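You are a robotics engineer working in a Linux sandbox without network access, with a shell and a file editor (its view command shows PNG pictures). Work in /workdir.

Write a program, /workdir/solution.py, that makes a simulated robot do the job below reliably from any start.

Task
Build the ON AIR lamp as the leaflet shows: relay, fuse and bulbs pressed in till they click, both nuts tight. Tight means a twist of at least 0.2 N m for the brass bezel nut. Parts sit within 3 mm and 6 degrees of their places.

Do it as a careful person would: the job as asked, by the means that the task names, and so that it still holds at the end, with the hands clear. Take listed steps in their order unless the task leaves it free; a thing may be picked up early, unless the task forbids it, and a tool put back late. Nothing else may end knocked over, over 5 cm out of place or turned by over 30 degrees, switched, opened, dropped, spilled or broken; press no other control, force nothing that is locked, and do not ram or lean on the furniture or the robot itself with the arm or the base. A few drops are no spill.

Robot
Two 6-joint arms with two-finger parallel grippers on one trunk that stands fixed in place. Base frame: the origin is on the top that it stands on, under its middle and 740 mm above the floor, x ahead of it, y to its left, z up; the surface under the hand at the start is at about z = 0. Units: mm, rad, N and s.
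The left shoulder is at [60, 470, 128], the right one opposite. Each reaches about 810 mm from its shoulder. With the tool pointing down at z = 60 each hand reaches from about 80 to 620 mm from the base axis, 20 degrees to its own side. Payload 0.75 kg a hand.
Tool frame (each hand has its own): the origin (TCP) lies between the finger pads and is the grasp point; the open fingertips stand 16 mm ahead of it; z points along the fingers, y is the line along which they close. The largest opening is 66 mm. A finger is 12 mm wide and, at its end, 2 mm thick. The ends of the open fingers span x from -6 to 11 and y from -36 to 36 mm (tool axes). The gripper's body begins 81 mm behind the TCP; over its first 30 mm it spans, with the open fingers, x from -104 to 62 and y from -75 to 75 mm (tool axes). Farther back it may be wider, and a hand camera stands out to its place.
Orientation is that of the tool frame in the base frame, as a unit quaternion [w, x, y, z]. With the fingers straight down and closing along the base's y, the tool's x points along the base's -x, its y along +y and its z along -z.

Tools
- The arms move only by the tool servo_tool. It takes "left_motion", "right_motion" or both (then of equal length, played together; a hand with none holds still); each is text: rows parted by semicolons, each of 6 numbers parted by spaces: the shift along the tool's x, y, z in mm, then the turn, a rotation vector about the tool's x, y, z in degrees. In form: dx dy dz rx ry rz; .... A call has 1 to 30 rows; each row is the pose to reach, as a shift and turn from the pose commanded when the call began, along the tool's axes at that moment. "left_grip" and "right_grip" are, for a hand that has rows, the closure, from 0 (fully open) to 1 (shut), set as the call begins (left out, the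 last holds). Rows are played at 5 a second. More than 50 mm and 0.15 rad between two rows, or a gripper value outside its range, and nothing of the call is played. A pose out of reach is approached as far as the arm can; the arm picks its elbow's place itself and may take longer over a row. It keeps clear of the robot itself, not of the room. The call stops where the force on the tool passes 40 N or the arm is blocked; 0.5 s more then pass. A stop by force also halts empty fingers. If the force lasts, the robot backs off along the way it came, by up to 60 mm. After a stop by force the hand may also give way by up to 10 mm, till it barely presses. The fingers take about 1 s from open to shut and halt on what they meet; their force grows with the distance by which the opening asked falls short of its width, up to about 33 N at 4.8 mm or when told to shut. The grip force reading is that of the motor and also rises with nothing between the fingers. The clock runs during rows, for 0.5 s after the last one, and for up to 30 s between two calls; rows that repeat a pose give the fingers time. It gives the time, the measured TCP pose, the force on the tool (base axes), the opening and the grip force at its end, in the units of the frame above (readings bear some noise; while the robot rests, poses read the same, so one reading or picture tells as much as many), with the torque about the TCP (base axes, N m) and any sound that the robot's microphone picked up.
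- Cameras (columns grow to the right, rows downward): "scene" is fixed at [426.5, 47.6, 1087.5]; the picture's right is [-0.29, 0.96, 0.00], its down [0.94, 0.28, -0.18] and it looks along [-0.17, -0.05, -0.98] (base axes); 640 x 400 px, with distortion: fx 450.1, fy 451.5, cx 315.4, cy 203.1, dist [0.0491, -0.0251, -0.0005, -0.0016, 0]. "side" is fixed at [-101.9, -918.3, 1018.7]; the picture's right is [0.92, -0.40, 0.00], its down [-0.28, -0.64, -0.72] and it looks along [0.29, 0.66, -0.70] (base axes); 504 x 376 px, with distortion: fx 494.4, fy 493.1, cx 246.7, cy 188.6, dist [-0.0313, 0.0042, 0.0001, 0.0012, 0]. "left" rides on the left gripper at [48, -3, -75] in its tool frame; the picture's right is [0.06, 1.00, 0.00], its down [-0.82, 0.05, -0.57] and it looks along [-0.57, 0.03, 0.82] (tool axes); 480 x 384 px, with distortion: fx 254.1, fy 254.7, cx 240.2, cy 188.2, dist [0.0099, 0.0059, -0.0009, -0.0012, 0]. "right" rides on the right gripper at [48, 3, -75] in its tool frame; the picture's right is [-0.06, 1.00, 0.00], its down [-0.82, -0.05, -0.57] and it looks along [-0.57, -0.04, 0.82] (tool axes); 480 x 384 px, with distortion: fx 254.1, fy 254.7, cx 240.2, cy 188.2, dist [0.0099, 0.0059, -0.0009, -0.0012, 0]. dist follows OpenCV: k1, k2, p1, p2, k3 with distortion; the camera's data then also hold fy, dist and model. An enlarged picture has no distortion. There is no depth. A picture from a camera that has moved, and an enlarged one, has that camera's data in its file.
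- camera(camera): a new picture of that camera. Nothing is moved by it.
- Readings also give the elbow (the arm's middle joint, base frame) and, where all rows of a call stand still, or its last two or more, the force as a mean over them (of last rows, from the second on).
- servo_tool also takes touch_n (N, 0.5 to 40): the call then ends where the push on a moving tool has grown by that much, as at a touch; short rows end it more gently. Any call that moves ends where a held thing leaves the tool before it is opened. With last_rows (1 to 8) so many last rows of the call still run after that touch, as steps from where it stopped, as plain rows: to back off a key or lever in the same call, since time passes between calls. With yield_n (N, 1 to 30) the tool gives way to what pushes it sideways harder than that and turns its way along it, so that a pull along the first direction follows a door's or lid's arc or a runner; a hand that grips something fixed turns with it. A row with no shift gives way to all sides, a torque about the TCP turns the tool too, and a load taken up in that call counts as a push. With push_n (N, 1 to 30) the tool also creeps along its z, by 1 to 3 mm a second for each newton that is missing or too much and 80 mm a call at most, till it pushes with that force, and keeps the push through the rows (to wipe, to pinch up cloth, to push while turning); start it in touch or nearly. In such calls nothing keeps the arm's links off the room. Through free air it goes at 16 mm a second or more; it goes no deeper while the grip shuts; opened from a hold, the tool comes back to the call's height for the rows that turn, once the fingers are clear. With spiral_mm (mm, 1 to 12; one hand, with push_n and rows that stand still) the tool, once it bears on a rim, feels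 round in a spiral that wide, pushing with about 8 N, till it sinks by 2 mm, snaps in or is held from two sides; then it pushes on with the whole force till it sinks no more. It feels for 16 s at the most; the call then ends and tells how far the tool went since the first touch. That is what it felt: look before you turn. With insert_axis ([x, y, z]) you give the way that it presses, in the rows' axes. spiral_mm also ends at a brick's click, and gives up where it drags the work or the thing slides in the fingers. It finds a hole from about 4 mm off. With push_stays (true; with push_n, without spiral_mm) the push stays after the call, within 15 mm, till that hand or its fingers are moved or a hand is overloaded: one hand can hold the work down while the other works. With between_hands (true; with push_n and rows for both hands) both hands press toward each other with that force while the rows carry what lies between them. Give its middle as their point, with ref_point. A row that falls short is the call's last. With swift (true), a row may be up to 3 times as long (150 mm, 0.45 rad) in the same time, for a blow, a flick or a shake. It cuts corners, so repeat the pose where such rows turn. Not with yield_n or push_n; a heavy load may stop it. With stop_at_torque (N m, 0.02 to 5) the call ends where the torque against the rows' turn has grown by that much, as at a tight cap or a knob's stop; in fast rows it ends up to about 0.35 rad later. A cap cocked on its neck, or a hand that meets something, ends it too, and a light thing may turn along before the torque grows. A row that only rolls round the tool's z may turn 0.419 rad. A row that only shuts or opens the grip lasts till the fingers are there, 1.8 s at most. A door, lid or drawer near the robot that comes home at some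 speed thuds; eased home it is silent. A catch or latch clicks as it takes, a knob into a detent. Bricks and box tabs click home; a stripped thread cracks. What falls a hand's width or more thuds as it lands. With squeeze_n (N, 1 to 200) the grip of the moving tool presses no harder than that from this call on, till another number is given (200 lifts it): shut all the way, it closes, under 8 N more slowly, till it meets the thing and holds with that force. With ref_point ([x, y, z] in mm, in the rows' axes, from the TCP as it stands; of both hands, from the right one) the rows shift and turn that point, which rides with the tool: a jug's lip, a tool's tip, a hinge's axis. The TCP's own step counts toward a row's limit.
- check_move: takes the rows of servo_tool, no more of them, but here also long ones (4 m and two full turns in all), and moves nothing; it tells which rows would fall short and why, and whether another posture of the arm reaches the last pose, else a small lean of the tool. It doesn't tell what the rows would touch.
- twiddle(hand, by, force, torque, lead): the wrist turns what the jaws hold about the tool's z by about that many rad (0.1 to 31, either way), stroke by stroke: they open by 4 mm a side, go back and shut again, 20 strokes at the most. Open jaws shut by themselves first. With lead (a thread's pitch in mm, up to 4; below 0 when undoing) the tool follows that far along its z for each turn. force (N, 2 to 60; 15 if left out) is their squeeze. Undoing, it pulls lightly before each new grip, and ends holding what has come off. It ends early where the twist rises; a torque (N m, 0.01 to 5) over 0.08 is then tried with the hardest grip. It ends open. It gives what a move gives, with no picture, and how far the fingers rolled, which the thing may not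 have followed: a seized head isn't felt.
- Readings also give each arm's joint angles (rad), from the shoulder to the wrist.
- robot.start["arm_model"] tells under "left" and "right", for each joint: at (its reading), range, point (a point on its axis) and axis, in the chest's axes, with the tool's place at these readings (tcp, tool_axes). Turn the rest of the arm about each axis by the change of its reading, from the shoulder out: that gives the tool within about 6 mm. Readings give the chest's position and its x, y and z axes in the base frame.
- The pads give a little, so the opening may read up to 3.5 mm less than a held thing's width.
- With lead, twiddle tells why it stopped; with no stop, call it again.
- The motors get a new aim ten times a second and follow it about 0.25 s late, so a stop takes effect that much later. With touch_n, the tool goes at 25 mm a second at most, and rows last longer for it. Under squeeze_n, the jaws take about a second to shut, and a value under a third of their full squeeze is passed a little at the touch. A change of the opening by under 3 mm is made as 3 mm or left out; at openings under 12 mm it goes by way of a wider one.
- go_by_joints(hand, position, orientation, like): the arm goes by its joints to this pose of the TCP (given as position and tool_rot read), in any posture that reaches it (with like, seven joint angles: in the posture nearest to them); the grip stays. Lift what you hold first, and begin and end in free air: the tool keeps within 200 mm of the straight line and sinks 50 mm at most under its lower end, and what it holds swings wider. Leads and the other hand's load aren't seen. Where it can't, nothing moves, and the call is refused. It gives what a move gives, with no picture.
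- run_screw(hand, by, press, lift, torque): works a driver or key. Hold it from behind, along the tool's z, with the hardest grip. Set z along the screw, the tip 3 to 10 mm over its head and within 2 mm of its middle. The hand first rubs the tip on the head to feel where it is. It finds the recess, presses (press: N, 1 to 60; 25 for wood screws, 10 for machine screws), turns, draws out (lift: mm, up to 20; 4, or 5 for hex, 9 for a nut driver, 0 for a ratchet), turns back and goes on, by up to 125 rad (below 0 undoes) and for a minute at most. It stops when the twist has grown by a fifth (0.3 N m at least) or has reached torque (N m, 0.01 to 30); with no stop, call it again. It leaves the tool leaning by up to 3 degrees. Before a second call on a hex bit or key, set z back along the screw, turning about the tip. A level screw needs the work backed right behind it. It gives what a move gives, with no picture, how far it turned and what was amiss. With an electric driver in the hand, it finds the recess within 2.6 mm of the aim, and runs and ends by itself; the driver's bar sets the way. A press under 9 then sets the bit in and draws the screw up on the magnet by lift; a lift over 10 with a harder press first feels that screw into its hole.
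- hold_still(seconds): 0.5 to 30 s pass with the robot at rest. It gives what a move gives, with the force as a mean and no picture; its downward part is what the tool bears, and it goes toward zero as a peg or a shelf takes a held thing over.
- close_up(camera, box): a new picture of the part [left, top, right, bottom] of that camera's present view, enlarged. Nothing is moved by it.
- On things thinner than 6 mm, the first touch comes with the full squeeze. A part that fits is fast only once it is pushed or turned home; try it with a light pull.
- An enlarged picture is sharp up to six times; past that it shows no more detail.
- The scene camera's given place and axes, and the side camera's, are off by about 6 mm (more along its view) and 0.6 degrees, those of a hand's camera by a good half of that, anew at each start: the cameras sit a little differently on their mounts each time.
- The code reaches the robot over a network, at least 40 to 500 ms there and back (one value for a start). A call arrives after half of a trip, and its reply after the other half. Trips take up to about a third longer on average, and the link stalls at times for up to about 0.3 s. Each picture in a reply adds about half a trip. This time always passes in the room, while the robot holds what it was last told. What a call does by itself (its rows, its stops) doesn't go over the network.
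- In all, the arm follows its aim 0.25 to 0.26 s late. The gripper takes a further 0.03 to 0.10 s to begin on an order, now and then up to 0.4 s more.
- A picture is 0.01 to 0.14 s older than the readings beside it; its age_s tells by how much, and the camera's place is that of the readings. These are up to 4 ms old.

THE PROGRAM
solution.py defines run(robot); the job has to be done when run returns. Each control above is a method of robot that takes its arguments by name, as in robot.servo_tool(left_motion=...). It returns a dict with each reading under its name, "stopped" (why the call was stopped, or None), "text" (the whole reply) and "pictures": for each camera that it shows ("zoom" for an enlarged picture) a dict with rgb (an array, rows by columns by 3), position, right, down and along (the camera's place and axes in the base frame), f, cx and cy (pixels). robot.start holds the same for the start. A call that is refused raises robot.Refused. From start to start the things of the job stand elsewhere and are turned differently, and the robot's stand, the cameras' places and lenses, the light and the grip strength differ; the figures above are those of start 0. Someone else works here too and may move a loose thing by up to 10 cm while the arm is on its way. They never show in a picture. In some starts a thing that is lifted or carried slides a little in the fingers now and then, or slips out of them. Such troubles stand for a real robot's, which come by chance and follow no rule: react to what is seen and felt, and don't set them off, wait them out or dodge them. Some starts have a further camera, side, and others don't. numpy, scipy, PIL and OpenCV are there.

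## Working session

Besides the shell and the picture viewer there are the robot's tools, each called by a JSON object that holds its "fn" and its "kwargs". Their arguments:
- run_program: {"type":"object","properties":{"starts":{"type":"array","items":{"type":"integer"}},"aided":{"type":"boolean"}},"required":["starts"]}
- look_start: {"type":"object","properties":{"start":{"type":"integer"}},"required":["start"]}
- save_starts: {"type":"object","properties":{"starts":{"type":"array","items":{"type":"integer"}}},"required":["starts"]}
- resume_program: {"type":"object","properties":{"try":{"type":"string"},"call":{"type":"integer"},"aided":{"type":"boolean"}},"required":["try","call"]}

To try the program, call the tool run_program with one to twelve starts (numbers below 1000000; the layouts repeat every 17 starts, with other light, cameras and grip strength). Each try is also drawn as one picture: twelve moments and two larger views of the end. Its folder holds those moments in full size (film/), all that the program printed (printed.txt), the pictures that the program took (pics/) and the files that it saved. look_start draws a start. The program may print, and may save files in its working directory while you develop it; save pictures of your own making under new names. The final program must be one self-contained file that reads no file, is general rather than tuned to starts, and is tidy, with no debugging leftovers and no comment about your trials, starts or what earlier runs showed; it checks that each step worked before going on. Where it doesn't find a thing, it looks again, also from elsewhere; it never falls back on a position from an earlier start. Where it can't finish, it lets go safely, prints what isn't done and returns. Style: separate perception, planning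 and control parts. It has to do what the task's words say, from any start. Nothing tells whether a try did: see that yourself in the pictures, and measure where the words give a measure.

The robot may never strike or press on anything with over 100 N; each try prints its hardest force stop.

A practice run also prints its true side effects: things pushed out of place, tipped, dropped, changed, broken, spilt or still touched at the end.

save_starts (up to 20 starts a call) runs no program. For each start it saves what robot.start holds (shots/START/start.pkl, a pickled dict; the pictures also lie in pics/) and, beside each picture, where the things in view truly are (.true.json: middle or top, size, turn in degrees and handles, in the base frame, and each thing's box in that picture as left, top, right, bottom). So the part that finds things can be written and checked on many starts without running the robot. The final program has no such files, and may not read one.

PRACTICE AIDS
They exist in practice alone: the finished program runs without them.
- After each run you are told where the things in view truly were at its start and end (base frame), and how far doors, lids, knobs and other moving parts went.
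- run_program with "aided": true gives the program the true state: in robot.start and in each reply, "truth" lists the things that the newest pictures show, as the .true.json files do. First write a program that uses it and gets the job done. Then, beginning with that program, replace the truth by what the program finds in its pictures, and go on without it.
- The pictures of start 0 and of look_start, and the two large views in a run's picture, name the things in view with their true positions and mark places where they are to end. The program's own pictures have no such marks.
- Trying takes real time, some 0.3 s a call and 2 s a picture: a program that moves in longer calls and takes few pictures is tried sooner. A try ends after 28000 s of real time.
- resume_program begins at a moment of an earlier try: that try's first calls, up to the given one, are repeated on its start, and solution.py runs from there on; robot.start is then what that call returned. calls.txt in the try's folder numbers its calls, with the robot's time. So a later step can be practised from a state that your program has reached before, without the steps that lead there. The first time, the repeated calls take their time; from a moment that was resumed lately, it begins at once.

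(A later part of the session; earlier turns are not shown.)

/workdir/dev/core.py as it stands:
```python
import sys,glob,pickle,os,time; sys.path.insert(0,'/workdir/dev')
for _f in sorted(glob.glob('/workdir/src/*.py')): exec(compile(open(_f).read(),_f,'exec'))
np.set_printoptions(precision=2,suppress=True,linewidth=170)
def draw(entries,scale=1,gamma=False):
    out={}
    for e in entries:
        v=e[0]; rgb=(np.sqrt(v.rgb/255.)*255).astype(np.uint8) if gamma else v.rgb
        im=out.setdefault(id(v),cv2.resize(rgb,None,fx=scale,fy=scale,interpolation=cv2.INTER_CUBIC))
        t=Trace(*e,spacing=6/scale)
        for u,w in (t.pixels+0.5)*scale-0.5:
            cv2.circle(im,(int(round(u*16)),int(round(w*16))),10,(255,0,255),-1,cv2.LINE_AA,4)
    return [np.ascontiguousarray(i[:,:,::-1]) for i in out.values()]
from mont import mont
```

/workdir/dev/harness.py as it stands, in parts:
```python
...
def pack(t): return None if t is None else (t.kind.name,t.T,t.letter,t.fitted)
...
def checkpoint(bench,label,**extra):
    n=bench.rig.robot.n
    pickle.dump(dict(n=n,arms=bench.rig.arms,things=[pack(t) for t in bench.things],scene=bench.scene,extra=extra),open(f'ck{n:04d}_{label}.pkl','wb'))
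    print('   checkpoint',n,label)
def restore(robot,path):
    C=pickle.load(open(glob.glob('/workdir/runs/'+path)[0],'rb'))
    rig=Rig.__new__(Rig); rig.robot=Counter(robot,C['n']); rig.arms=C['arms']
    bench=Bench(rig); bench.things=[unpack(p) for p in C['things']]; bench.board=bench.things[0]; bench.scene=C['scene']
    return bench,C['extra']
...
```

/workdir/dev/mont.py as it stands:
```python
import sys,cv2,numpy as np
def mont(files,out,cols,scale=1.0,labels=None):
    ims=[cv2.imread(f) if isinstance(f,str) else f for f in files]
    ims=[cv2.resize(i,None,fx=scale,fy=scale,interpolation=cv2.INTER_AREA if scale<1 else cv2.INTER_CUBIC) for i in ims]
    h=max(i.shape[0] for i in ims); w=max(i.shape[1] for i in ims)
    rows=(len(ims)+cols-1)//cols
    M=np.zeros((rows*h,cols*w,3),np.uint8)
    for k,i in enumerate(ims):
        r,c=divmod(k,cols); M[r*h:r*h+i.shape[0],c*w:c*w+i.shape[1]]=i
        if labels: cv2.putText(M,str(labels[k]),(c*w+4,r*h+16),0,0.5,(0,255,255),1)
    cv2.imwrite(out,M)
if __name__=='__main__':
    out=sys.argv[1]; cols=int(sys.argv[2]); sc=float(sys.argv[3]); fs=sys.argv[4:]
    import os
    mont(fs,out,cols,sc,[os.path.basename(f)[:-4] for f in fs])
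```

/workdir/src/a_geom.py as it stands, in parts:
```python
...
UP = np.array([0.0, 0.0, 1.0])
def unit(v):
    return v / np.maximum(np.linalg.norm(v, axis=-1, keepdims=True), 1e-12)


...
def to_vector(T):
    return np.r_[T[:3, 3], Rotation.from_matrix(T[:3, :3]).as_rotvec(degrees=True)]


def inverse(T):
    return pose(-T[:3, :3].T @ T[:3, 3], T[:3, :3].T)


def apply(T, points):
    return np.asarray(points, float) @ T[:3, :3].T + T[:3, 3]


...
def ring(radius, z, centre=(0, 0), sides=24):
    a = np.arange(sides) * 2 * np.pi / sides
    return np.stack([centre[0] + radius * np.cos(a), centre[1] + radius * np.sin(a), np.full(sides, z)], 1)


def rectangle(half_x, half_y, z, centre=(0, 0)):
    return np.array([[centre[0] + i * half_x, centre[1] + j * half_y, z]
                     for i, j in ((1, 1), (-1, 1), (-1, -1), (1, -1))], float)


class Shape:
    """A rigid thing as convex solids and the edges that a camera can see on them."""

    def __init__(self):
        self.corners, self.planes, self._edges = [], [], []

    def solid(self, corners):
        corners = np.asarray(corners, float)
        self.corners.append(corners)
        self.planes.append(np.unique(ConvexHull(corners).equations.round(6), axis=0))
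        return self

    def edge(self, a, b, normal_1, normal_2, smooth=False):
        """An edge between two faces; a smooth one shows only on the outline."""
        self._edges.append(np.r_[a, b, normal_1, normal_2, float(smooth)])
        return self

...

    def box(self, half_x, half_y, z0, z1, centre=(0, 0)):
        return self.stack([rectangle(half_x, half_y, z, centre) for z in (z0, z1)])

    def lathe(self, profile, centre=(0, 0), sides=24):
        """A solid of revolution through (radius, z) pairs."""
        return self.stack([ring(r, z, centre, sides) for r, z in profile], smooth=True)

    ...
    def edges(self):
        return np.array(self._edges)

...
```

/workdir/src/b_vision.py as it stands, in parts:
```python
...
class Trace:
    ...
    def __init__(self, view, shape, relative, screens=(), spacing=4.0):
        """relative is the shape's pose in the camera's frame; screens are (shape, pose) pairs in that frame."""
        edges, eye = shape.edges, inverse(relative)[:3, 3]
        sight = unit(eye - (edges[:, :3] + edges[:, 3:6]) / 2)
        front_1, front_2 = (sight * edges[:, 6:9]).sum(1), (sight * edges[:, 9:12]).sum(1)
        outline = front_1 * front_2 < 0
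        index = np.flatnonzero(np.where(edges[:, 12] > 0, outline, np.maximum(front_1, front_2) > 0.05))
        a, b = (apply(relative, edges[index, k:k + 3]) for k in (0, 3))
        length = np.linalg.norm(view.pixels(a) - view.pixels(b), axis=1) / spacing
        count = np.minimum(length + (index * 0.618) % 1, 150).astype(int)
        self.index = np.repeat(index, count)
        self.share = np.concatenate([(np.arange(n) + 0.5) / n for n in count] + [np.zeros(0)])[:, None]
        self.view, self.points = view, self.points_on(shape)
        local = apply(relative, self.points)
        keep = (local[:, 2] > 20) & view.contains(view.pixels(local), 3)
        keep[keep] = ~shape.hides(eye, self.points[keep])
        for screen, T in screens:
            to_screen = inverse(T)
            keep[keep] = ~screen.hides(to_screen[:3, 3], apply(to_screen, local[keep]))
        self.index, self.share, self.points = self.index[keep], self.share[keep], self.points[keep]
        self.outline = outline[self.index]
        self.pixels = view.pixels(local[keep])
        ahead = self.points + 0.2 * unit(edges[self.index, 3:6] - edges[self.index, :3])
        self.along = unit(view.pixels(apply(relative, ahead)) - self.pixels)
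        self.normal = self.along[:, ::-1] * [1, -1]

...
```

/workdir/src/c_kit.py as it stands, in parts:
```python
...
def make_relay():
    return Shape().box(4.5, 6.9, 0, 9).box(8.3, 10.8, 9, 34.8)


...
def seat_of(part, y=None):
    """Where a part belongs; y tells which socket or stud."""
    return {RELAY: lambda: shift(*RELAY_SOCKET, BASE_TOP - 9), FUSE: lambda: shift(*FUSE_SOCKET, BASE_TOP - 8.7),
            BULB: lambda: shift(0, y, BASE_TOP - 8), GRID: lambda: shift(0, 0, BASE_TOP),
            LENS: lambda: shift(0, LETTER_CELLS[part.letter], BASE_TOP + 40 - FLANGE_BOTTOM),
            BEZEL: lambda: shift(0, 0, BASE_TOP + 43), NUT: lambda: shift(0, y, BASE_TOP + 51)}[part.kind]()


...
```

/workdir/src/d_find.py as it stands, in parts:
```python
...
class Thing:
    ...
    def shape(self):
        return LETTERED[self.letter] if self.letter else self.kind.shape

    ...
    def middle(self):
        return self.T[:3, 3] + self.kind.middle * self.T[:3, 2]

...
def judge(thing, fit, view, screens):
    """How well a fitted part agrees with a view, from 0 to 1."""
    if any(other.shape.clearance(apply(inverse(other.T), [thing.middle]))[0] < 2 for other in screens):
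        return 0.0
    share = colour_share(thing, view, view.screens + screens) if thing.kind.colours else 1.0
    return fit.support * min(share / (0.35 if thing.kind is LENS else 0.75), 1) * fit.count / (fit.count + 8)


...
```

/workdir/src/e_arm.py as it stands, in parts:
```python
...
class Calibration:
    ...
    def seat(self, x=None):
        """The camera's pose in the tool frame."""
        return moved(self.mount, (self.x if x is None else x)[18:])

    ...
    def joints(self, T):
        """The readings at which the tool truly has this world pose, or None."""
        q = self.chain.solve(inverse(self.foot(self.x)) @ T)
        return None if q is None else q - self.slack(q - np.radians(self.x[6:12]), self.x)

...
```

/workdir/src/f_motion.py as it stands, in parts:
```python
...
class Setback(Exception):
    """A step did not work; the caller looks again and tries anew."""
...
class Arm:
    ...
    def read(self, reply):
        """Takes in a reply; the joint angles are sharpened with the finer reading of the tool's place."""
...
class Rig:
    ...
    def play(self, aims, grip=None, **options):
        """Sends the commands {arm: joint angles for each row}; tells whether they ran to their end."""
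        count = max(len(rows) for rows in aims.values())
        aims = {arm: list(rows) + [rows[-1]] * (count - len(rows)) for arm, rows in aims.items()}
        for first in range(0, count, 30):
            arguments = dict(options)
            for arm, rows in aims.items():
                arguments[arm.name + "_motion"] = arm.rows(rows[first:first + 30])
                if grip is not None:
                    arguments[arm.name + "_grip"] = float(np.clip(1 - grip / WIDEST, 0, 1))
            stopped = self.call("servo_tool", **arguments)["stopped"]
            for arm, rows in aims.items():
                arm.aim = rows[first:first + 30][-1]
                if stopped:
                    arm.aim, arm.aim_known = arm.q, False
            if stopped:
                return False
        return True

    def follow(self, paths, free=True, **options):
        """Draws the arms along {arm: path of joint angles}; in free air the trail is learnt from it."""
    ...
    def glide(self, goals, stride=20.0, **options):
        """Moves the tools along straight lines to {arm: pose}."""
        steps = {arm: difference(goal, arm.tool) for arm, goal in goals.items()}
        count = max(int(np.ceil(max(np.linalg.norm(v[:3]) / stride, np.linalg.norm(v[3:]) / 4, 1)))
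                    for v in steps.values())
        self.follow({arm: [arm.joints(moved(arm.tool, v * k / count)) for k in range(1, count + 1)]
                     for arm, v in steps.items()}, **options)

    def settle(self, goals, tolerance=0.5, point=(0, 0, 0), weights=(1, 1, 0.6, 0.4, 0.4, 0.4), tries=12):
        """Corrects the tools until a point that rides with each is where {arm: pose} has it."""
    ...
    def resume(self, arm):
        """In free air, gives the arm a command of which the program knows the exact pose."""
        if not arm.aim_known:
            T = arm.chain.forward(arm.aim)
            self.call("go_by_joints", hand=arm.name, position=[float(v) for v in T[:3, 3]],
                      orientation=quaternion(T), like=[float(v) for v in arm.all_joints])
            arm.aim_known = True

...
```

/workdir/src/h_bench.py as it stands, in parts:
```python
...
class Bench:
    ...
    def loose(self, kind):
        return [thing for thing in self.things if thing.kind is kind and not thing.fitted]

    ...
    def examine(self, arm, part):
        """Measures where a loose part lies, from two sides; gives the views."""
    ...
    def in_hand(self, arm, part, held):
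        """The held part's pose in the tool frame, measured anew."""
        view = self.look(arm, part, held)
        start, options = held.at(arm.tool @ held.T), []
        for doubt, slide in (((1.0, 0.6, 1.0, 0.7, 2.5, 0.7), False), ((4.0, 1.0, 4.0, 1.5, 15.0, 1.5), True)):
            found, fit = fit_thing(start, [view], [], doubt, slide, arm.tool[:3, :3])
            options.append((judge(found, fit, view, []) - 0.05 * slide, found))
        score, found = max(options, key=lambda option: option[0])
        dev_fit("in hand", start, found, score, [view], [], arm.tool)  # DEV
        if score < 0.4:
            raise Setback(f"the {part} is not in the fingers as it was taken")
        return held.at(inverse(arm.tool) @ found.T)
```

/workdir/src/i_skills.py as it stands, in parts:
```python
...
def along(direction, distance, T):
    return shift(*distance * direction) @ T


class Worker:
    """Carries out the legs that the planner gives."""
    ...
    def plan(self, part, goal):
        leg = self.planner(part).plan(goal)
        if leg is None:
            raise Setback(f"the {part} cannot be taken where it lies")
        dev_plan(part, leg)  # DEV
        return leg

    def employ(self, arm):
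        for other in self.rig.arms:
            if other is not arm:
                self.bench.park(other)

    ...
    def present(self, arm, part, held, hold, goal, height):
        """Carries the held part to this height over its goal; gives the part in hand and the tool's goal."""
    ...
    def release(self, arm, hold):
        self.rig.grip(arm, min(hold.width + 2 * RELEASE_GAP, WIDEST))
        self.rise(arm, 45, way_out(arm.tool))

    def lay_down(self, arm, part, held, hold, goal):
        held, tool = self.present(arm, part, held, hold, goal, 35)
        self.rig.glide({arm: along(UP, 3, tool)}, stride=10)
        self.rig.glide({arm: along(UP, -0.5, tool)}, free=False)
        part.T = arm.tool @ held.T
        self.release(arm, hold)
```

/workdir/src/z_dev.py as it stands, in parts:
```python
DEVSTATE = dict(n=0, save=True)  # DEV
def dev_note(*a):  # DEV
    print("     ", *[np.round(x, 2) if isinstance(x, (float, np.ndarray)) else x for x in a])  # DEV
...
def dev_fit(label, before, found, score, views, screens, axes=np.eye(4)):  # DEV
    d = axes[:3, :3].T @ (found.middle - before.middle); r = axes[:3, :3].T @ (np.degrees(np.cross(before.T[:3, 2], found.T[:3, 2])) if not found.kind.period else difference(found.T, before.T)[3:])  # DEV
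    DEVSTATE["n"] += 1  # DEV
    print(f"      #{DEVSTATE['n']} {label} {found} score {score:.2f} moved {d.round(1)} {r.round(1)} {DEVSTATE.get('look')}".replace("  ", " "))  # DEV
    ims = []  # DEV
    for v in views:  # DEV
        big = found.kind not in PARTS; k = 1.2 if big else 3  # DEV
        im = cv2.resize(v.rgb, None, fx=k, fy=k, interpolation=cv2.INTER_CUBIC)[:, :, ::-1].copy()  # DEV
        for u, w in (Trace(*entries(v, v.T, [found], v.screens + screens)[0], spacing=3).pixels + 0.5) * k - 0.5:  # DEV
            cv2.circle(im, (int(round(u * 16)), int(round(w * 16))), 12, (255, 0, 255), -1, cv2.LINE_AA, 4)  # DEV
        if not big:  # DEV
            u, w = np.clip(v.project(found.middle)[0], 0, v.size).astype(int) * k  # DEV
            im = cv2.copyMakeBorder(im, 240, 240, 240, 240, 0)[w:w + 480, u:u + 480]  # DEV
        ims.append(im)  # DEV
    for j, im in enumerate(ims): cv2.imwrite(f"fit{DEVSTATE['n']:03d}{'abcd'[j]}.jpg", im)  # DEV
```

{"fn": "resume_program", "kwargs": {"try": "016_start1", "call": 89, "aided": true}}

```text
start 1: the program ran to its end; ended at 263 s after 11 calls; force stops 1, the hardest at 42 N; side effects: oa chassis is still touched; oa fuse is still touched; picture: runs/018_start1/film.png
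truly, at the start (base frame, mm): white reflector grid middle [370.0, 35.0, 32.0], turned -90.0 degrees; red letter lens middle [170.0, -60.0, 17.0], turned -38.0 degrees; red letter lens middle [230.0, -377.0, 17.0], turned 88.0 degrees; red letter lens middle [147.0, 274.0, 11.0], turned 120.0 degrees; red letter lens middle [453.0, 473.0, 11.0], turned -68.0 degrees; red letter lens middle [282.0, 366.0, 21.0], turned -115.0 degrees; black lamp bezel middle [463.0, 35.0, 22.0], turned -90.0 degrees; blue tally relay middle [323.0, 259.0, 19.0], turned -18.0 degrees; orange fuse carrier middle [296.0, -186.0, 17.0], turned 136.0 degrees; push-in bulb middle [477.0, 261.0, 19.0], turned -60.0 degrees; push-in bulb middle [381.0, 459.0, 9.0], turned 60.0 degrees; push-in bulb middle [318.0, 460.0, 9.0], turned -122.0 degrees; push-in bulb middle [307.0, -274.0, 19.0], turned -61.0 degrees; push-in bulb middle [339.0, -359.0, 19.0], turned -146.0 degrees; brass bezel nut middle [504.0, -340.0, 17.0], turned 21.0 degrees; brass bezel nut middle [379.0, -269.0, 17.0], turned 25.0 degrees
truly, at the end (base frame, mm): white reflector grid middle [370.0, 35.0, 32.0], turned -90.0 degrees; red letter lens middle [170.0, -60.0, 17.0], turned -38.0 degrees; red letter lens middle [230.0, -377.0, 17.0], turned 88.0 degrees; red letter lens middle [147.0, 274.0, 11.0], turned 120.0 degrees; red letter lens middle [453.0, 473.0, 11.0], turned -68.0 degrees; red letter lens middle [282.0, 366.0, 21.0], turned -115.0 degrees; black lamp bezel middle [463.0, 35.0, 22.0], turned -90.0 degrees; blue tally relay middle [323.0, 259.0, 19.0], turned -18.0 degrees; orange fuse carrier middle [246.0, 60.0, 32.0], turned -77.0 degrees; push-in bulb middle [479.0, 263.0, 19.0], turned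 29.0 degrees; push-in bulb middle [381.0, 459.0, 9.0], turned 60.0 degrees; push-in bulb middle [318.0, 460.0, 9.0], turned -122.0 degrees; push-in bulb middle [310.0, -272.0, 19.0], turned 28.0 degrees; push-in bulb middle [341.0, -362.0, 19.0], turned -57.0 degrees; brass bezel nut middle [504.0, -340.0, 17.0], turned 21.0 degrees; brass bezel nut middle [379.0, -269.0, 17.0], turned 25.0 degrees
11 tip [ 1.35 -0.39 11.48] tilt [-0.2  0.3] F [0.4 0.9 2.8] w 12.5
0.15995926745669167
settled tip [ 0.02  0.04 11.38] tilt [0.1 0. ] F [ 0.1  0.3 -1.1] w 12.5
   [258 servo_tool] the right tool went since the first touch: [-2.4, -2.4, -9.7] | heard: snap | stopped in row 3 (right hand): it sank and bears again, or is held from two sides; the commanded pose is now the measured one 
spiral tip [-0.5   2.67 -0.43] tilt [-0.5 -4.4] F [-0.2  0.2 -0.1] w 12.5
after tip [-0.5   2.67 -0.43] tilt [-0.5 -4.4] F [-0.4 -0.8 -1. ] w 12.5
[(array([-14.,  24.,  32.]), 1, [17.0, 46.0])]
   [262 servo_tool] stopped in row 7 (right hand): the force on the tool passed its limit at 42 N (the readings are from after the stop); the commanded pose is now the measured one 
push tip [-1.47  7.12 -2.85] tilt [ 0.5 -6.3] F [-0.2 -0.9  1.2] w 12.5
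[(array([-14.,  25.,  32.]), 4, [17.0, 47.0])]
```

```bash
cd /workdir; cat >> src/i_skills.py <<'E'

    def dip(self, arm, held, tool, entry, depth, tolerance=0.35):
        """Lines the held part up just over its entry height, then lowers it by the shoulder joint alone,
        since every joint that turns adds its scatter. Tells how far below the entry it got."""
        q = arm.joints(along(UP, entry, tool))
        tip, step = held.T[:3, 3], np.eye(6)[1] * 1e-3
        step = step / (apply(arm.calibration.tool(q), tip) - apply(arm.calibration.tool(q + step), tip))[2]
        start = arm.calibration.tool(q - 2.8 * step)
        turns = (0.3, 0.3, 0.2) if held.kind in PARTS else (1.2, 0.5, 2.8)
        self.rig.glide({arm: along(UP, 1.5, start)}, stride=6)
        left = self.rig.settle({arm: start}, tolerance, tip, (1, 1, 0.4) + turns)
        dev_note("lined up", left, SETTLES[-1][0], to_vector(inverse(start @ held.T) @ arm.tool @ held.T))  # DEV
        if depth:
            way = (arm.tool @ held.T)[2, 3] - (tool @ held.T)[2, 3] - entry + depth
            self.rig.follow({arm: [arm.q + share * way * step for share in (0.25, 0.5, 0.75, 1)]}, free=False)
        return (tool @ held.T)[2, 3] + entry - (arm.tool @ held.T)[2, 3]

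    def heard_click(self):
        return any(word in line for line in self.rig.reply["text"].splitlines() if "heard" in line
                   for word in ("snap", "click"))

    def press_in(self, arm, part, held, hold, goal):
        """Feels a bulb, the fuse or the relay into its socket and presses on it; tells whether it clicked."""
        entry = BASE_TOP - goal[2, 3]
        held, tool = self.present(arm, part, held, hold, goal, entry + 16)
        self.dip(arm, held, tool, entry, 0)
        self.rig.play({arm: [arm.aim] * 3}, spiral_mm=3, push_n=22, insert_axis=[float(v) for v in -arm.tool[2, :3]])
        clicked, part.T = self.heard_click(), arm.tool @ held.T
        dev_note("pressed", part.T[:3, 3] - goal[:3, 3], np.degrees(part.T[:2, 2]))  # DEV
        self.release(arm, hold)
        self.rig.resume(arm)
        part.T = goal
        return clicked

    def set_in(self, arm, part, held, hold, goal):
        """Lowers the grid, a lens or the bezel onto its seat."""
        entry = FLANGE_BOTTOM if part.kind is LENS else STUD_TOP - goal[2, 3]
        held, tool = self.present(arm, part, held, hold, goal, entry + 18)
        sunk = self.dip(arm, held, tool, entry, 6, 0.45)
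        dev_note("sunk", sunk, arm.force)  # DEV
        self.rig.glide({arm: along(UP, -1.5, tool)}, stride=4, free=False)
        dev_note("seated", to_vector(inverse(goal) @ arm.tool @ held.T), arm.force)  # DEV
        held = self.bench.in_hand(arm, part, held)
        part.T = arm.tool @ held.T
        dev_note("seen", to_vector(inverse(goal) @ part.T))  # DEV
        self.release(arm, hold)

    def bring(self, part, goal):
        """Brings a part to its seat, by way of a free spot where one hold or one arm cannot do it."""
        for _ in range(4):
            arm = self.plan(part, goal)[0].arm
            self.employ(arm)
            views = self.bench.examine(arm, part)
            take, put, last = self.plan(part, goal)
            arm = take.arm
            self.employ(arm)
            held = self.take(part, take, views)
            if last:
                return arm, part, held, take.hold, goal
            self.lay_down(arm, part, held, take.hold, put.T)
        raise Setback(f"the {part} could not be laid out for its last leg")
E
cat > dev/job1.py <<'E'
from harness import *
STEPS=[(RELAY,None),(FUSE,None),(BULB,-24),(BULB,72),(BULB,-72),(BULB,120),(BULB,-120),(GRID,None)]+[(LENS,l) for l in 'AINRO']+[(BEZEL,None),(NUT,158),(NUT,-158)]
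def choose(bench,k):
    kind,y=STEPS[k]; L=bench.loose(kind)
    if kind is LENS: return [t for t in L if t.letter==y][0]
    if y is None: return L[0]
    rest=sorted(v for kk,v in STEPS[k:] if kk is kind)
    return sorted(L,key=lambda t:t.middle[1])[rest.index(y)]
def steps(bench,a,b):
    w=Worker(bench)
    for k in range(a,b):
        part=choose(bench,k); goal=seat_of(part,STEPS[k][1]); print('STEP',k,part,STEPS[k][1])
        args=w.bring(part,goal)
        if part.kind is NUT:
            checkpoint(bench,f'nut{k}',held=pack(args[2]),hold=args[3],arm=args[0].name,k=k); return
        if part.kind in (RELAY,FUSE,BULB): print('   clicked',w.press_in(*args))
        else: w.set_in(*args)
        part.fitted=True
        checkpoint(bench,f'done{k}')
E
cat > solution.py <<'E'
import sys; sys.path.insert(0,'/workdir/dev')
from job1 import *
def run(robot):
    bench,X=restore(robot,'016_start1/ck0069*')
    steps(bench,0,16)
E
```

```text
(no output)
```

{"fn": "resume_program", "kwargs": {"try": "016_start1", "call": 69}}

```text
start 1: the program crashed; ended at 329 s after 58 calls; force stops 0; side effects: none; picture: runs/019_start1/film.png
truly, at the start (base frame, mm): white reflector grid middle [370.0, 35.0, 32.0], turned -90.0 degrees; red letter lens middle [170.0, -60.0, 17.0], turned -38.0 degrees; red letter lens middle [230.0, -377.0, 17.0], turned 88.0 degrees; red letter lens middle [147.0, 274.0, 11.0], turned 120.0 degrees; red letter lens middle [453.0, 473.0, 11.0], turned -68.0 degrees; red letter lens middle [282.0, 366.0, 21.0], turned -115.0 degrees; black lamp bezel middle [463.0, 35.0, 22.0], turned -90.0 degrees; blue tally relay middle [323.0, 259.0, 19.0], turned -18.0 degrees; orange fuse carrier middle [296.0, -186.0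, 17.0], turned 136.0 degrees; push-in bulb middle [477.0, 261.0, 19.0], turned -60.0 degrees; push-in bulb middle [381.0, 459.0, 9.0], turned 60.0 degrees; push-in bulb middle [318.0, 460.0, 9.0], turned -122.0 degrees; push-in bulb middle [307.0, -274.0, 19.0], turned -61.0 degrees; push-in bulb middle [339.0, -359.0, 19.0], turned -146.0 degrees; brass bezel nut middle [504.0, -340.0, 17.0], turned 21.0 degrees; brass bezel nut middle [379.0, -269.0, 17.0], turned 25.0 degrees
truly, at the end (base frame, mm): white reflector grid middle [370.0, 35.0, 32.0], turned -90.0 degrees; red letter lens middle [170.0, -60.0, 17.0], turned -38.0 degrees; red letter lens middle [230.0, -378.0, 17.0], turned 89.0 degrees; red letter lens middle [147.0, 274.0, 11.0], turned 120.0 degrees; red letter lens middle [453.0, 473.0, 11.0], turned -68.0 degrees; red letter lens middle [282.0, 366.0, 21.0], turned -115.0 degrees; black lamp bezel middle [463.0, 35.0, 22.0], turned -90.0 degrees; blue tally relay middle [293.0, 78.0, 35.0], turned 164.0 degrees; orange fuse carrier middle [295.0, -187.0, 17.0], turned -135.0 degrees; push-in bulb middle [474.0, 260.0, 19.0], turned -150.0 degrees; push-in bulb middle [381.0, 459.0, 9.0], turned 60.0 degrees; push-in bulb middle [318.0, 460.0, 9.0], turned -122.0 degrees; push-in bulb middle [309.0, -272.0, 19.0], turned 28.0 degrees; push-in bulb middle [338.0, -357.0, 19.0], turned 124.0 degrees; brass bezel nut middle [504.0, -340.0, 17.0], turned 21.0 degrees; brass bezel nut middle [379.0, -269.0, 17.0], turned 25.0 degrees
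ap 7 G[28.   0.  10.5] cost 0.0+0.7+0.0 stopover [ -2. 240.  18.]
   #2 hover relay score 0.89 moved [-0.1 -0. -0.1] [-0.1 -0.1 0.1] cal 0.3/0.06(0.97,306)
      at grasp [ 0.49  0.01  0.2   0.36  0.15 -0.01] opening 35.9 35.6
      closed 20.8 21.6
   #3 in hand relay score 0.82 moved [-0.2 0.1 0.4] [-0. -0.7 -0. ] cal 0.1/0.12(0.96,155)
   #4 in hand relay score 0.83 moved [-0.  0. -0.1] [-0. -0.3 0. ] cal 0.1/0.07(0.97,145)
   plan relay: left lean 45A w21.6 gap 7 G[-13.6   0.   29.1] cost 0.7+0.7+0.3 
   #5 examine relay score 0.92 moved [-0. -0.6 0.4] [-1.6 0.4 -0.4] cal 0.4/0.10(0.96,251)
   plan relay: left lean 45A w21.6 gap 7 G[-13.6   0.   29.1] cost 0.7+0.7+0.3 
   #6 hover relay score 0.93 moved [ 0.  0.1 -0.1] [0.6 0.3 0.3] cal 0.2/0.07(0.80,158)
      at grasp [-0.29 -0.07  0.32 -0.23  0.05  0.08] opening 35.9 35.6
      closed 20.8 21.6
   #7 in hand relay score 0.83 moved [-0.7 -0. -2.7] [ 0.4 -2.2 -0.7] cal 0.2/0.05(0.85,137)
   #8 in hand relay score 0.82 moved [-1. -0.2 4.4] [-0.1 2.1 0.1] cal 0.2/0.20(1.00,85)
      lined up 0.34 6 [-0.17 -0.21 -0.48 -0.15  0.15 -0.18]
   [314 servo_tool] the left tool went since the first touch: [-0.3, 0.1, -0.2] 
      pressed [ 1.   -5.49  6.67] [-1.19  2.23]
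   clicked False
   checkpoint 125 done0
STEP 1 fuse None
   plan fuse: right lean 55B w14.1 gap 7 G[18.4  0.  25. ] cost 0.4+1.0+0.9 
Traceback (most recent call last):
  File "solution.py", line 5, in run
    steps(bench,0,16)
    ~~~~~^^^^^^^^^^^^
  File "/workdir/dev/job1.py", line 13, in steps
    args=w.bring(part,goal)
  File "/workdir/src/i_skills.py", line 140, in bring
    self.employ(arm)
    ~~~~~~~~~~~^^^^^
  File "/workdir/src/i_skills.py", line 30, in employ
    self.bench.park(other)
    ~~~~~~~~~~~~~~~^^^^^^^
  File "/workdir/src/h_bench.py", line 46, in park
    self.travel(arm, q)
    ~~~~~~~~~~~^^^^^^^^
  File "/workdir/src/h_bench.py", line 37, in travel
    self.rig.swing(arm, way, **options)
    ~~~~~~~~~~~~~~^^^^^^^^^^^^^^^^^^^^^
  File "/workdir/src/f_motion.py", line 207, in swing
    self.follow({arm: path}, **options)
    ~~~~~~~~~~~^^^^^^^^^^^^^^^^^^^^^^^^
  File "/workdir/src/f_motion.py", line 164, in follow
    raise Setback("the arm fell short of its way")
core.Setback: the arm fell short of its way
```

```bash
cd /workdir; python dev/mont.py view/a.png 4 0.9 runs/019_start1/fit00[3678]*.jpg runs/019_start1/fit005*.jpg; head -8 runs/019_start1/printed.txt
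```

```text
STEP 0 relay None
   plan relay: left lean 90A w21.6 gap 7 G[24.  0.  9.] cost 0.0+0.6+0.1 stopover [ -2. 240.  18.]
   #1 examine relay score 0.92 moved [-0.1 0.1 -0.2] [1.7 0.9 0.5] cal 0.2/0.11(0.98,197)
   plan relay: left lean 90A w21.6 gap 7 G[28.   0.  10.5] cost 0.0+0.7+0.0 stopover [ -2. 240.  18.]
   #2 hover relay score 0.89 moved [-0.1 -0. -0.1] [-0.1 -0.1 0.1] cal 0.3/0.06(0.97,306)
      at grasp [ 0.49  0.01  0.2   0.36  0.15 -0.01] opening 35.9 35.6
      closed 20.8 21.6
   #3 in hand relay score 0.82 moved [-0.2 0.1 0.4] [-0. -0.7 -0. ] cal 0.1/0.12(0.96,155)
```

View /workdir/view/a.png

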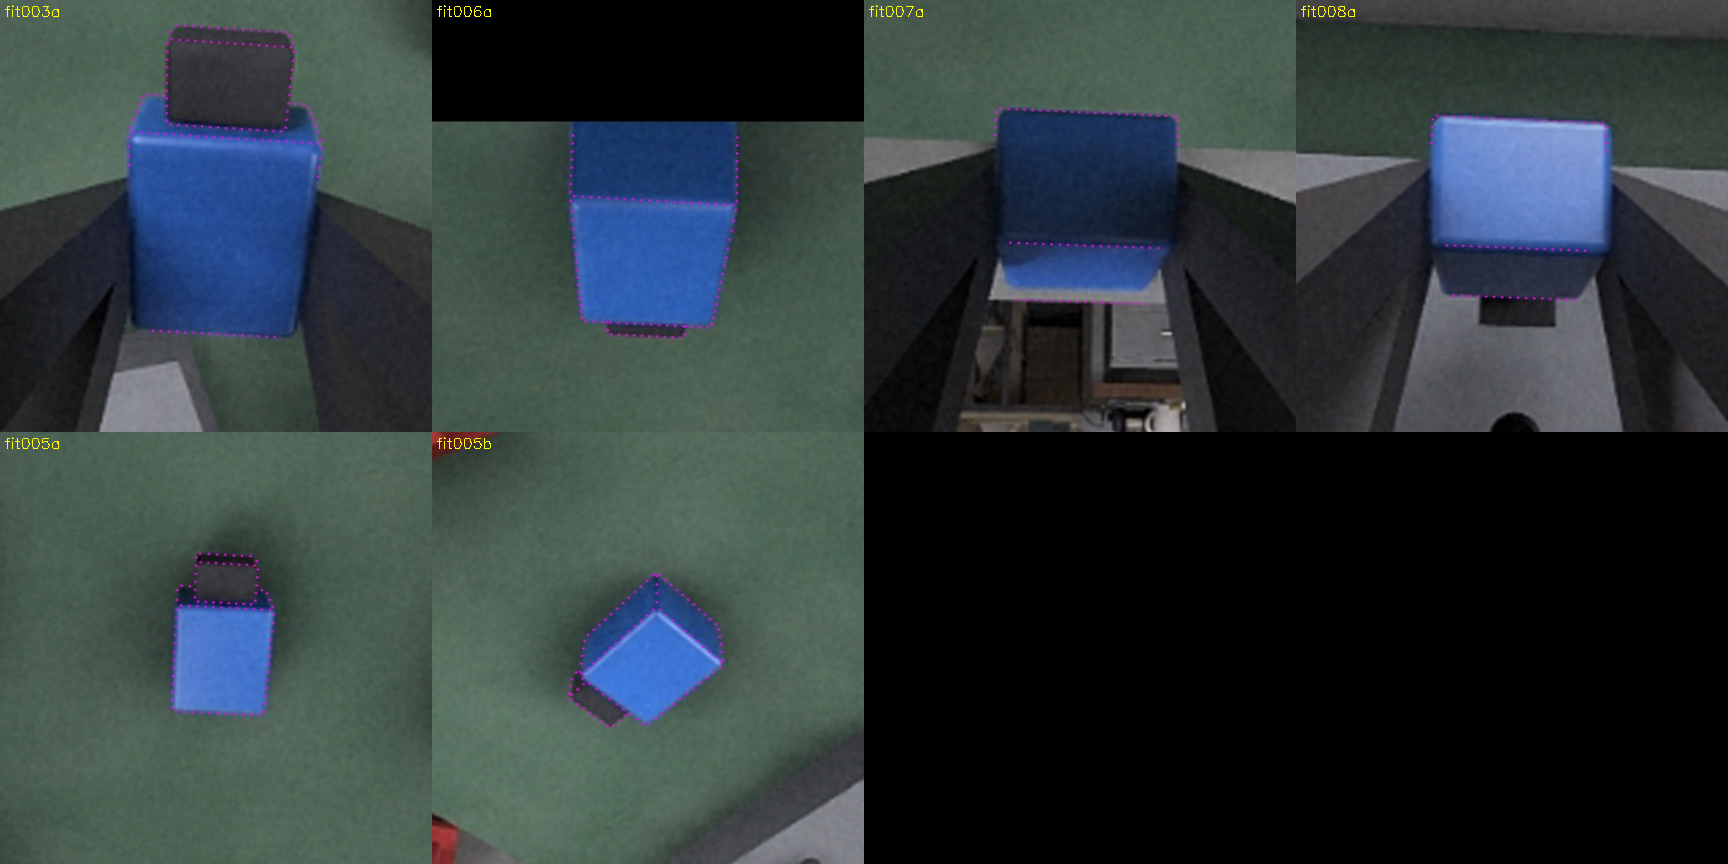

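```bash
cd /workdir; python - <<'E'
s=open('src/h_bench.py').read()
s=s.replace("(((1.0, 0.6, 1.0, 0.7, 2.5, 0.7), False), ((4.0, 1.0, 4.0, 1.5, 15.0, 1.5), True))","(((0.6, 0.6, 0.6, 0.7, 1.5, 0.7), False), ((4.0, 1.0, 4.0, 1.5, 15.0, 1.5), True))")
s=s.replace("- 0.05 * slide, found))","- 0.2 * slide, found))")
s=s.replace('''dev_fit("in hand", start''','''dev_fit("in hand %.2f/%.2f" % (options[0][0], options[1][0] + 0.2), start''')
open('src/h_bench.py','w').write(s)
s=open('src/f_motion.py').read()
s=s.replace("                if stopped:\n                    arm.aim,","                if stopped or \"push_n\" in options:\n                    arm.aim,")
open('src/f_motion.py','w').write(s)
s=open('src/i_skills.py').read()
s=s.replace("        self.dip(arm, held, tool, entry, 0)\n","        sunk = self.dip(arm, held, tool, entry, 3.5)\n        dev_note('sunk', sunk, (arm.tool @ held.T)[:3, 3] - goal[:3, 3], arm.force)  # DEV\n")
open('src/i_skills.py','w').write(s)
E
cat > dev/show.sh <<'E'
#!/bin/bash
# compact print of the newest run
d=${1:-$(ls -d /workdir/runs/* | tail -1)}; sed -e 's/\[ \+/[/g; s/  \+/ /g; s/the commanded pose is now the measured one//' $d/printed.txt
E
chmod +x dev/show.sh
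```

```text
(no output)
```

{"fn": "resume_program", "kwargs": {"try": "016_start1", "call": 69}}

```text
start 1: the program crashed; ended at 476 s after 115 calls; force stops 0; side effects: oa bulb0 is still touched; picture: runs/020_start1/film.png
truly, at the start (base frame, mm): white reflector grid middle [370.0, 35.0, 32.0], turned -90.0 degrees; red letter lens middle [170.0, -60.0, 17.0], turned -38.0 degrees; red letter lens middle [230.0, -377.0, 17.0], turned 88.0 degrees; red letter lens middle [147.0, 274.0, 11.0], turned 120.0 degrees; red letter lens middle [453.0, 473.0, 11.0], turned -68.0 degrees; red letter lens middle [282.0, 366.0, 21.0], turned -115.0 degrees; black lamp bezel middle [463.0, 35.0, 22.0], turned -90.0 degrees; blue tally relay middle [323.0, 259.0, 19.0], turned -18.0 degrees; orange fuse carrier middle [296.0, -186.0, 17.0], turned 136.0 degrees; push-in bulb middle [477.0, 261.0, 19.0], turned -60.0 degrees; push-in bulb middle [381.0, 459.0, 9.0], turned 60.0 degrees; push-in bulb middle [318.0, 460.0, 9.0], turned -122.0 degrees; push-in bulb middle [307.0, -274.0, 19.0], turned -61.0 degrees; push-in bulb middle [339.0, -359.0, 19.0], turned -146.0 degrees; brass bezel nut middle [504.0, -340.0, 17.0], turned 21.0 degrees; brass bezel nut middle [379.0, -269.0, 17.0], turned 25.0 degrees
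truly, at the end (base frame, mm): white reflector grid middle [370.0, 35.0, 32.0], turned -90.0 degrees; red letter lens middle [170.0, -60.0, 17.0], turned -37.0 degrees; red letter lens middle [230.0, -378.0, 17.0], turned 89.0 degrees; red letter lens middle [147.0, 274.0, 11.0], turned 120.0 degrees; red letter lens middle [453.0, 473.0, 11.0], turned -68.0 degrees; red letter lens middle [282.0, 366.0, 21.0], turned -115.0 degrees; black lamp bezel middle [463.0, 35.0, 22.0], turned -90.0 degrees; blue tally relay middle [255.0, 62.0, 35.0], turned 96.0 degrees; orange fuse carrier middle [249.0, 63.0, 58.0], turned -123.0 degrees; push-in bulb middle [259.0, 12.0, 61.0], turned 134.0 degrees; push-in bulb middle [381.0, 459.0, 9.0], turned 60.0 degrees; push-in bulb middle [318.0, 460.0, 9.0], turned -122.0 degrees; push-in bulb middle [309.0, -272.0, 19.0], turned 29.0 degrees; push-in bulb middle [342.0, -362.0, 19.0], turned -57.0 degrees; brass bezel nut middle [504.0, -340.0, 17.0], turned 21.0 degrees; brass bezel nut middle [379.0, -269.0, 17.0], turned 25.0 degrees
9 examine fuse score 0.69 moved [-0.7 -0.6 0.4] [0.1 0.1 0.3] cal 0.5/0.07(0.95,229)
   plan fuse: right lean 55B w14.1 gap 7 G[18.4  0.  23.5] cost 0.4+0.8+1.0 
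   #10 hover fuse score 0.80 moved [-0. -0.1 0.1] [ 0.  0. -0.1] cal 0.7/0.16(0.96,106)
      at grasp [-0.12  0.48 -0.2  -0.19  0.16 -0.11] opening 28.1 28.1
      closed 12.5 14.1
   #11 in hand 0.81/0.85 fuse score 0.81 moved [ 0.1 -0.  0.1] [ 0. -0. -0.] cal 0.5/0.05(0.98,108)
   #12 in hand 0.73/0.76 fuse score 0.73 moved [-0.3 -0. -0.1] [-0. -0. 0.] cal 0.6/0.28(0.95,343)
      lined up 8.7 12 [-6.04 -2.26 14.69 -0.11  1.74  1.19]
      sunk -17.45 [ 3.85  8.84 26.15] [ -2.4 -10.8  16.7]
   [408 servo_tool] the right tool went since the first touch: [-0.4, -3.0, 0.2] 
      pressed [ 3.35  5.71 25.95] [-1.51 -0.78]
   clicked False
   checkpoint 162 done1
STEP 2 bulb -24
   plan bulb: left lean 55B w18.1 gap 7 G[23.7  0.  25.7] cost 0.3+1.0+0.6 
   #13 examine bulb score 0.84 moved [-3.5 -1.3 0.8] [ 0.5 0.3 -0.4] cal 0.2/0.12(0.97,185)
   plan bulb: left lean 55B w18.1 gap 7 G[23.7  0.  25.7] cost 0.2+1.0+0.6 
   #14 hover bulb score 0.81 moved [-0.1 0. -0. ] [-0. -0.  0.2] cal 0.1/0.18(0.99,196)
      at grasp [ 0.24 -0.22 -0.02  0.17 -0.2  -0.02] opening 31.7 32.1
      closed 16.4 18.1
   #15 in hand 0.86/0.86 bulb score 0.86 moved [ 0.1 -0. -0.1] [ 0.1 0.5 -0.1] cal 0.3/0.12(0.99,67)
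   #16 in hand 0.24/0.24 bulb score 0.24 moved [ 0.1 0.1 -0.1] [ 0.  0.5 -0. ] cal 0.4/0.13(0.97,193)
Traceback (most recent call last):
  File "solution.py", line 5, in run
    steps(bench,0,16)
    ~~~~~^^^^^^^^^^^^
  File "/workdir/dev/job1.py", line 16, in steps
    if part.kind in (RELAY,FUSE,BULB): print('   clicked',w.press_in(*args))
                                                          ~~~~~~~~~~^^^^^^^
  File "/workdir/src/i_skills.py", line 113, in press_in
    held, tool = self.present(arm, part, held, hold, goal, entry + 16)
                 ~~~~~~~~~~~~^^^^^^^^^^^^^^^^^^^^^^^^^^^^^^^^^^^^^^^^^
  File "/workdir/src/i_skills.py", line 76, in present
    held = self.bench.in_hand(arm, part, held)
  File "/workdir/src/h_bench.py", line 164, in in_hand
    raise Setback(f"the {part} is not in the fingers as it was taken")
core.Setback: the bulb is not in the fingers as it was taken
```

```bash
cd /workdir; dev/show.sh | sed -n 9,22p; python dev/mont.py view/a.png 4 0.9 runs/020_start1/fit00[78]*.jpg runs/020_start1/fit01[2-6]*.jpg
```

```text
 #4 in hand 0.86/0.88 relay score 0.86 moved [-0.3 0. 0.1] [-0. -0.7 0. ] cal 0.2/0.03(0.97,144)
 plan relay: left lean 45A w21.6 gap 7 G[-13.6 0. 27.6] cost 0.7+0.7+0.3 
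 #5 examine relay score 0.92 moved [0.4 -0.6 0.2] [-1.8 -0. 0. ] cal 0.3/0.03(0.95,250)
 plan relay: left lean 45A w21.6 gap 7 G[-13.6 0. 27.6] cost 0.7+0.7+0.3 
 #6 hover relay score 0.93 moved [0. 0.1 -0.1] [0.6 0.3 0. ] cal 0.3/0.11(0.91,153)
 at grasp [-0.22 -0.22 0.15 -0.23 0.27 -0.1 ] opening 35.9 35.6
 closed 20.8 21.6
 #7 in hand 0.52/0.87 relay score 0.67 moved [-0.4 -0. -2.1] [0.4 -2.1 -0.7] cal 0.2/0.08(0.84,157)
 #8 in hand 0.66/0.81 relay score 0.66 moved [0.1 0. -0.1] [-0. 0.5 0.1] cal 0.3/0.22(1.00,91)
 lined up 0.38 2 [0.2 0.11 0.73 -0.23 0.29 0.02]
 sunk -1.22 [-0.19 -0.82 10.22] [-1.3 2.3 6.8]
 [307 servo_tool] the left tool went since the first touch: [2.6, 2.9, 0.0] 
 pressed [2.59 1.63 10.37] [-1.12 0.73]
 clicked False
```

View /workdir/view/a.png

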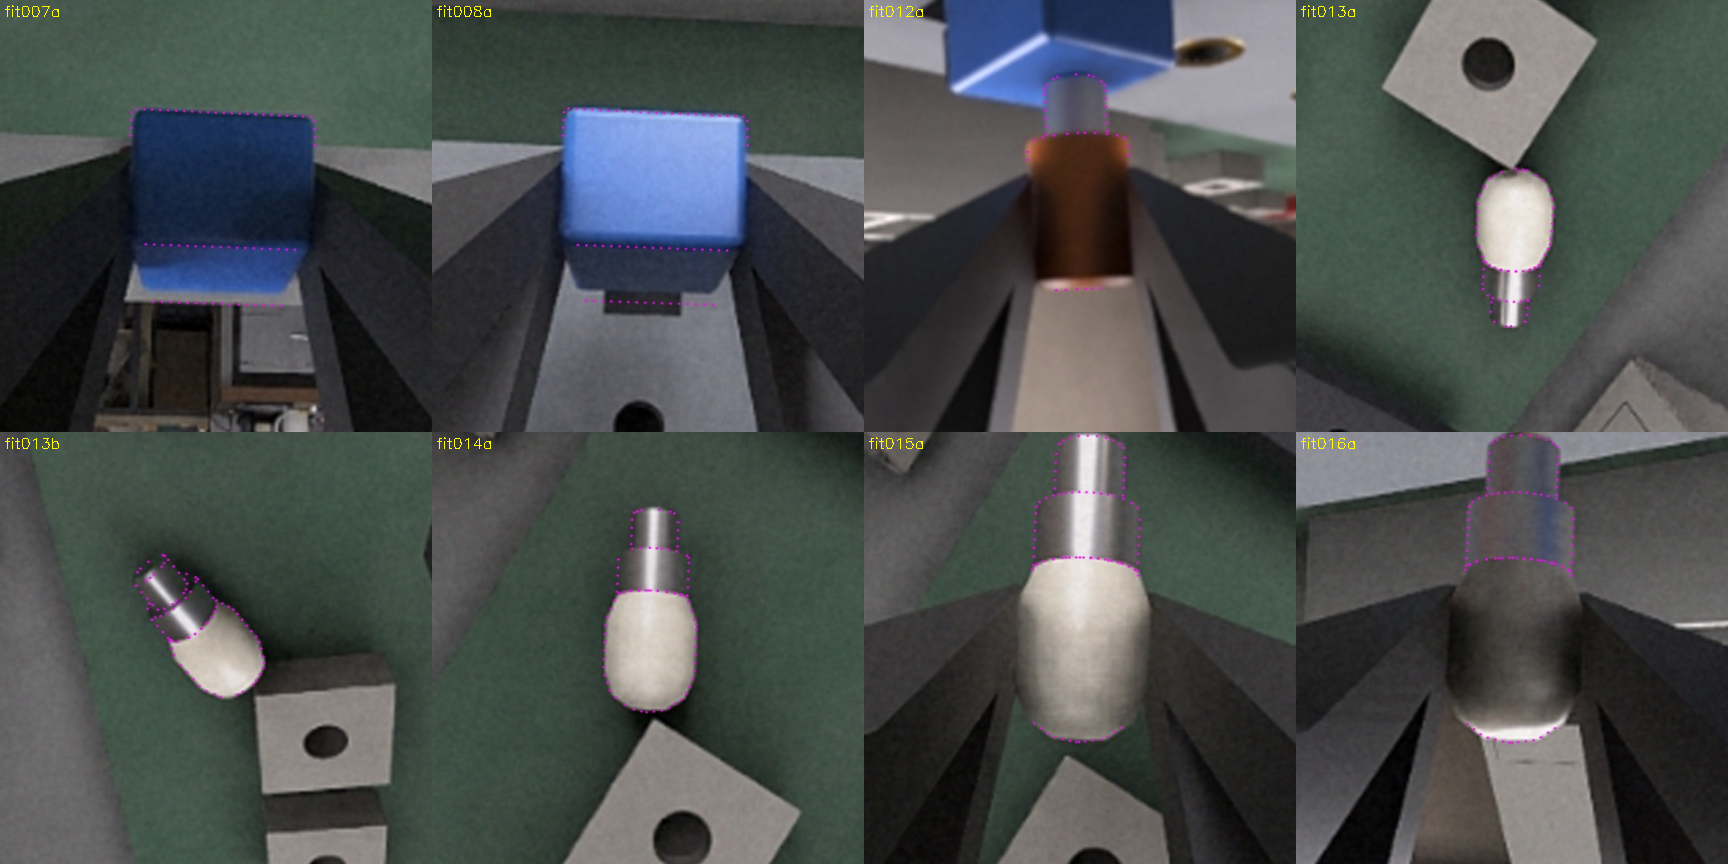

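```bash
cd /workdir; python - <<'E'
s=open('src/a_geom.py').read()
old=s[s.index('    def edge(self, a, b'):s.index('    def box(self')]
new='''    def edge(self, a, b, normal_1, normal_2, style=SHARP):
        """An edge between two faces."""
        self._edges.append(np.r_[a, b, normal_1, normal_2, style])
        return self

    def mark(self, outline, normal=UP):
        """A closed line on a face: the rim of a hole, or a print."""
        for a, b in zip(outline, np.roll(outline, -1, 0)):
            self.edge(a, b, normal, normal)
        return self

    def stack(self, outlines, upright=SHARP, ends=SHARP):
        """A convex solid through level outlines, listed from the bottom up."""
        self.solid(np.vstack(outlines))
        following = [np.roll(o, -1, 0) for o in outlines]
        sides = [unit(np.cross(following[k] - outlines[k], outlines[k + 1] - outlines[k]))
                 for k in range(len(outlines) - 1)]
        faces = [np.tile(-UP, (len(outlines[0]), 1))] + sides + [np.tile(UP, (len(outlines[0]), 1))]
        for k, outline in enumerate(outlines):
            for i, corner in enumerate(outline):
                self.edge(corner, following[k][i], faces[k][i], faces[k + 1][i], SMOOTH if 0 < k < len(sides) else ends)
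                if k < len(sides):
                    self.edge(corner, outlines[k + 1][i], sides[k][i - 1], sides[k][i], upright)
        return self

    def rounded(self, half_x, half_y, z0, z1, radius):
        """A box with rounded edges."""
        def outline(z, r):
            corners = rectangle(half_x - radius, half_y - radius, z)
            return np.vstack([corner + np.roll(ring(r, 0, sides=8), -2 * k, 0)[:3] for k, corner in enumerate(corners)])
        steps = ((0, 0.05), (0.3, 0.7), (1, 1))
        self.stack([outline(z0 + radius * rise, radius * share) for rise, share in steps]
                   + [outline(z1 - radius * rise, radius * share) for rise, share in steps[::-1]], SMOOTH, SMOOTH)
        inset = 0.28 * radius
        for edge in Shape().box(half_x - inset, half_y - inset, z0 + inset, z1 - inset).edges:
            step = radius * unit(edge[3:6] - edge[:3])
            self.edge(edge[:3] + step, edge[3:6] - step, edge[6:9], edge[9:12], INNER)
        return self

'''
s=s.replace(old,new).replace("for r, z in profile], smooth=True)","for r, z in profile], SMOOTH)")
s=s.replace('''class Shape:''','''SHARP, SMOOTH, INNER = 0, 1, 2  # An edge shows always, only on the outline, or only within it.


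class Shape:''')
open('src/a_geom.py','w').write(s)
s=open('src/b_vision.py').read()
s=s.replace("np.flatnonzero(np.where(edges[:, 12] > 0, outline, np.maximum(front_1, front_2) > 0.05))",
"np.flatnonzero(np.choose(edges[:, 12].astype(int), [np.maximum(front_1, front_2) > 0.05, outline,\n                                                                    np.minimum(front_1, front_2) > 0.15]))")
open('src/b_vision.py','w').write(s)
s=open('src/c_kit.py').read()
s=s.replace("Shape().box(4.5, 6.9, 0, 9).box(8.3, 10.8, 9, 34.8)","Shape().rounded(4.7, 6.9, 0, 10, 0.8).rounded(8.5, 11, 9, 35, 1.2)")
open('src/c_kit.py','w').write(s)
s=open('src/z_dev.py').read()
s=s.replace('''    ims = []  # DEV
''','''    ims = []  # DEV
    import pickle, copy; vs = [copy.copy(v) for v in views]  # DEV
    for v in vs: v.tone = None; v._maps = {}; v.screens = [(t.shape.corners, t.T) for t in v.screens]  # DEV
    pickle.dump((label, found.kind.name, found.letter, before.T, found.T, vs, axes), open(f"fit{DEVSTATE['n']:03d}.pkl", "wb"))  # DEV
''')
open('src/z_dev.py','w').write(s)
s=open('src/h_bench.py').read()
s=s.replace("options.append((judge(found, fit, view, []) - 0.2 * slide, found))","options.append((fit.support - 0.4 * slide, found))").replace("options[1][0] + 0.2","options[1][0] + 0.4")
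open('src/h_bench.py','w').write(s)
E
cat > solution.py <<'E'
import sys; sys.path.insert(0,'/workdir/dev')
from job1 import *
def run(robot):
    bench,X=restore(robot,'016_start1/ck0069*')
    steps(bench,0,16)
E
```

```text
(no output)
```

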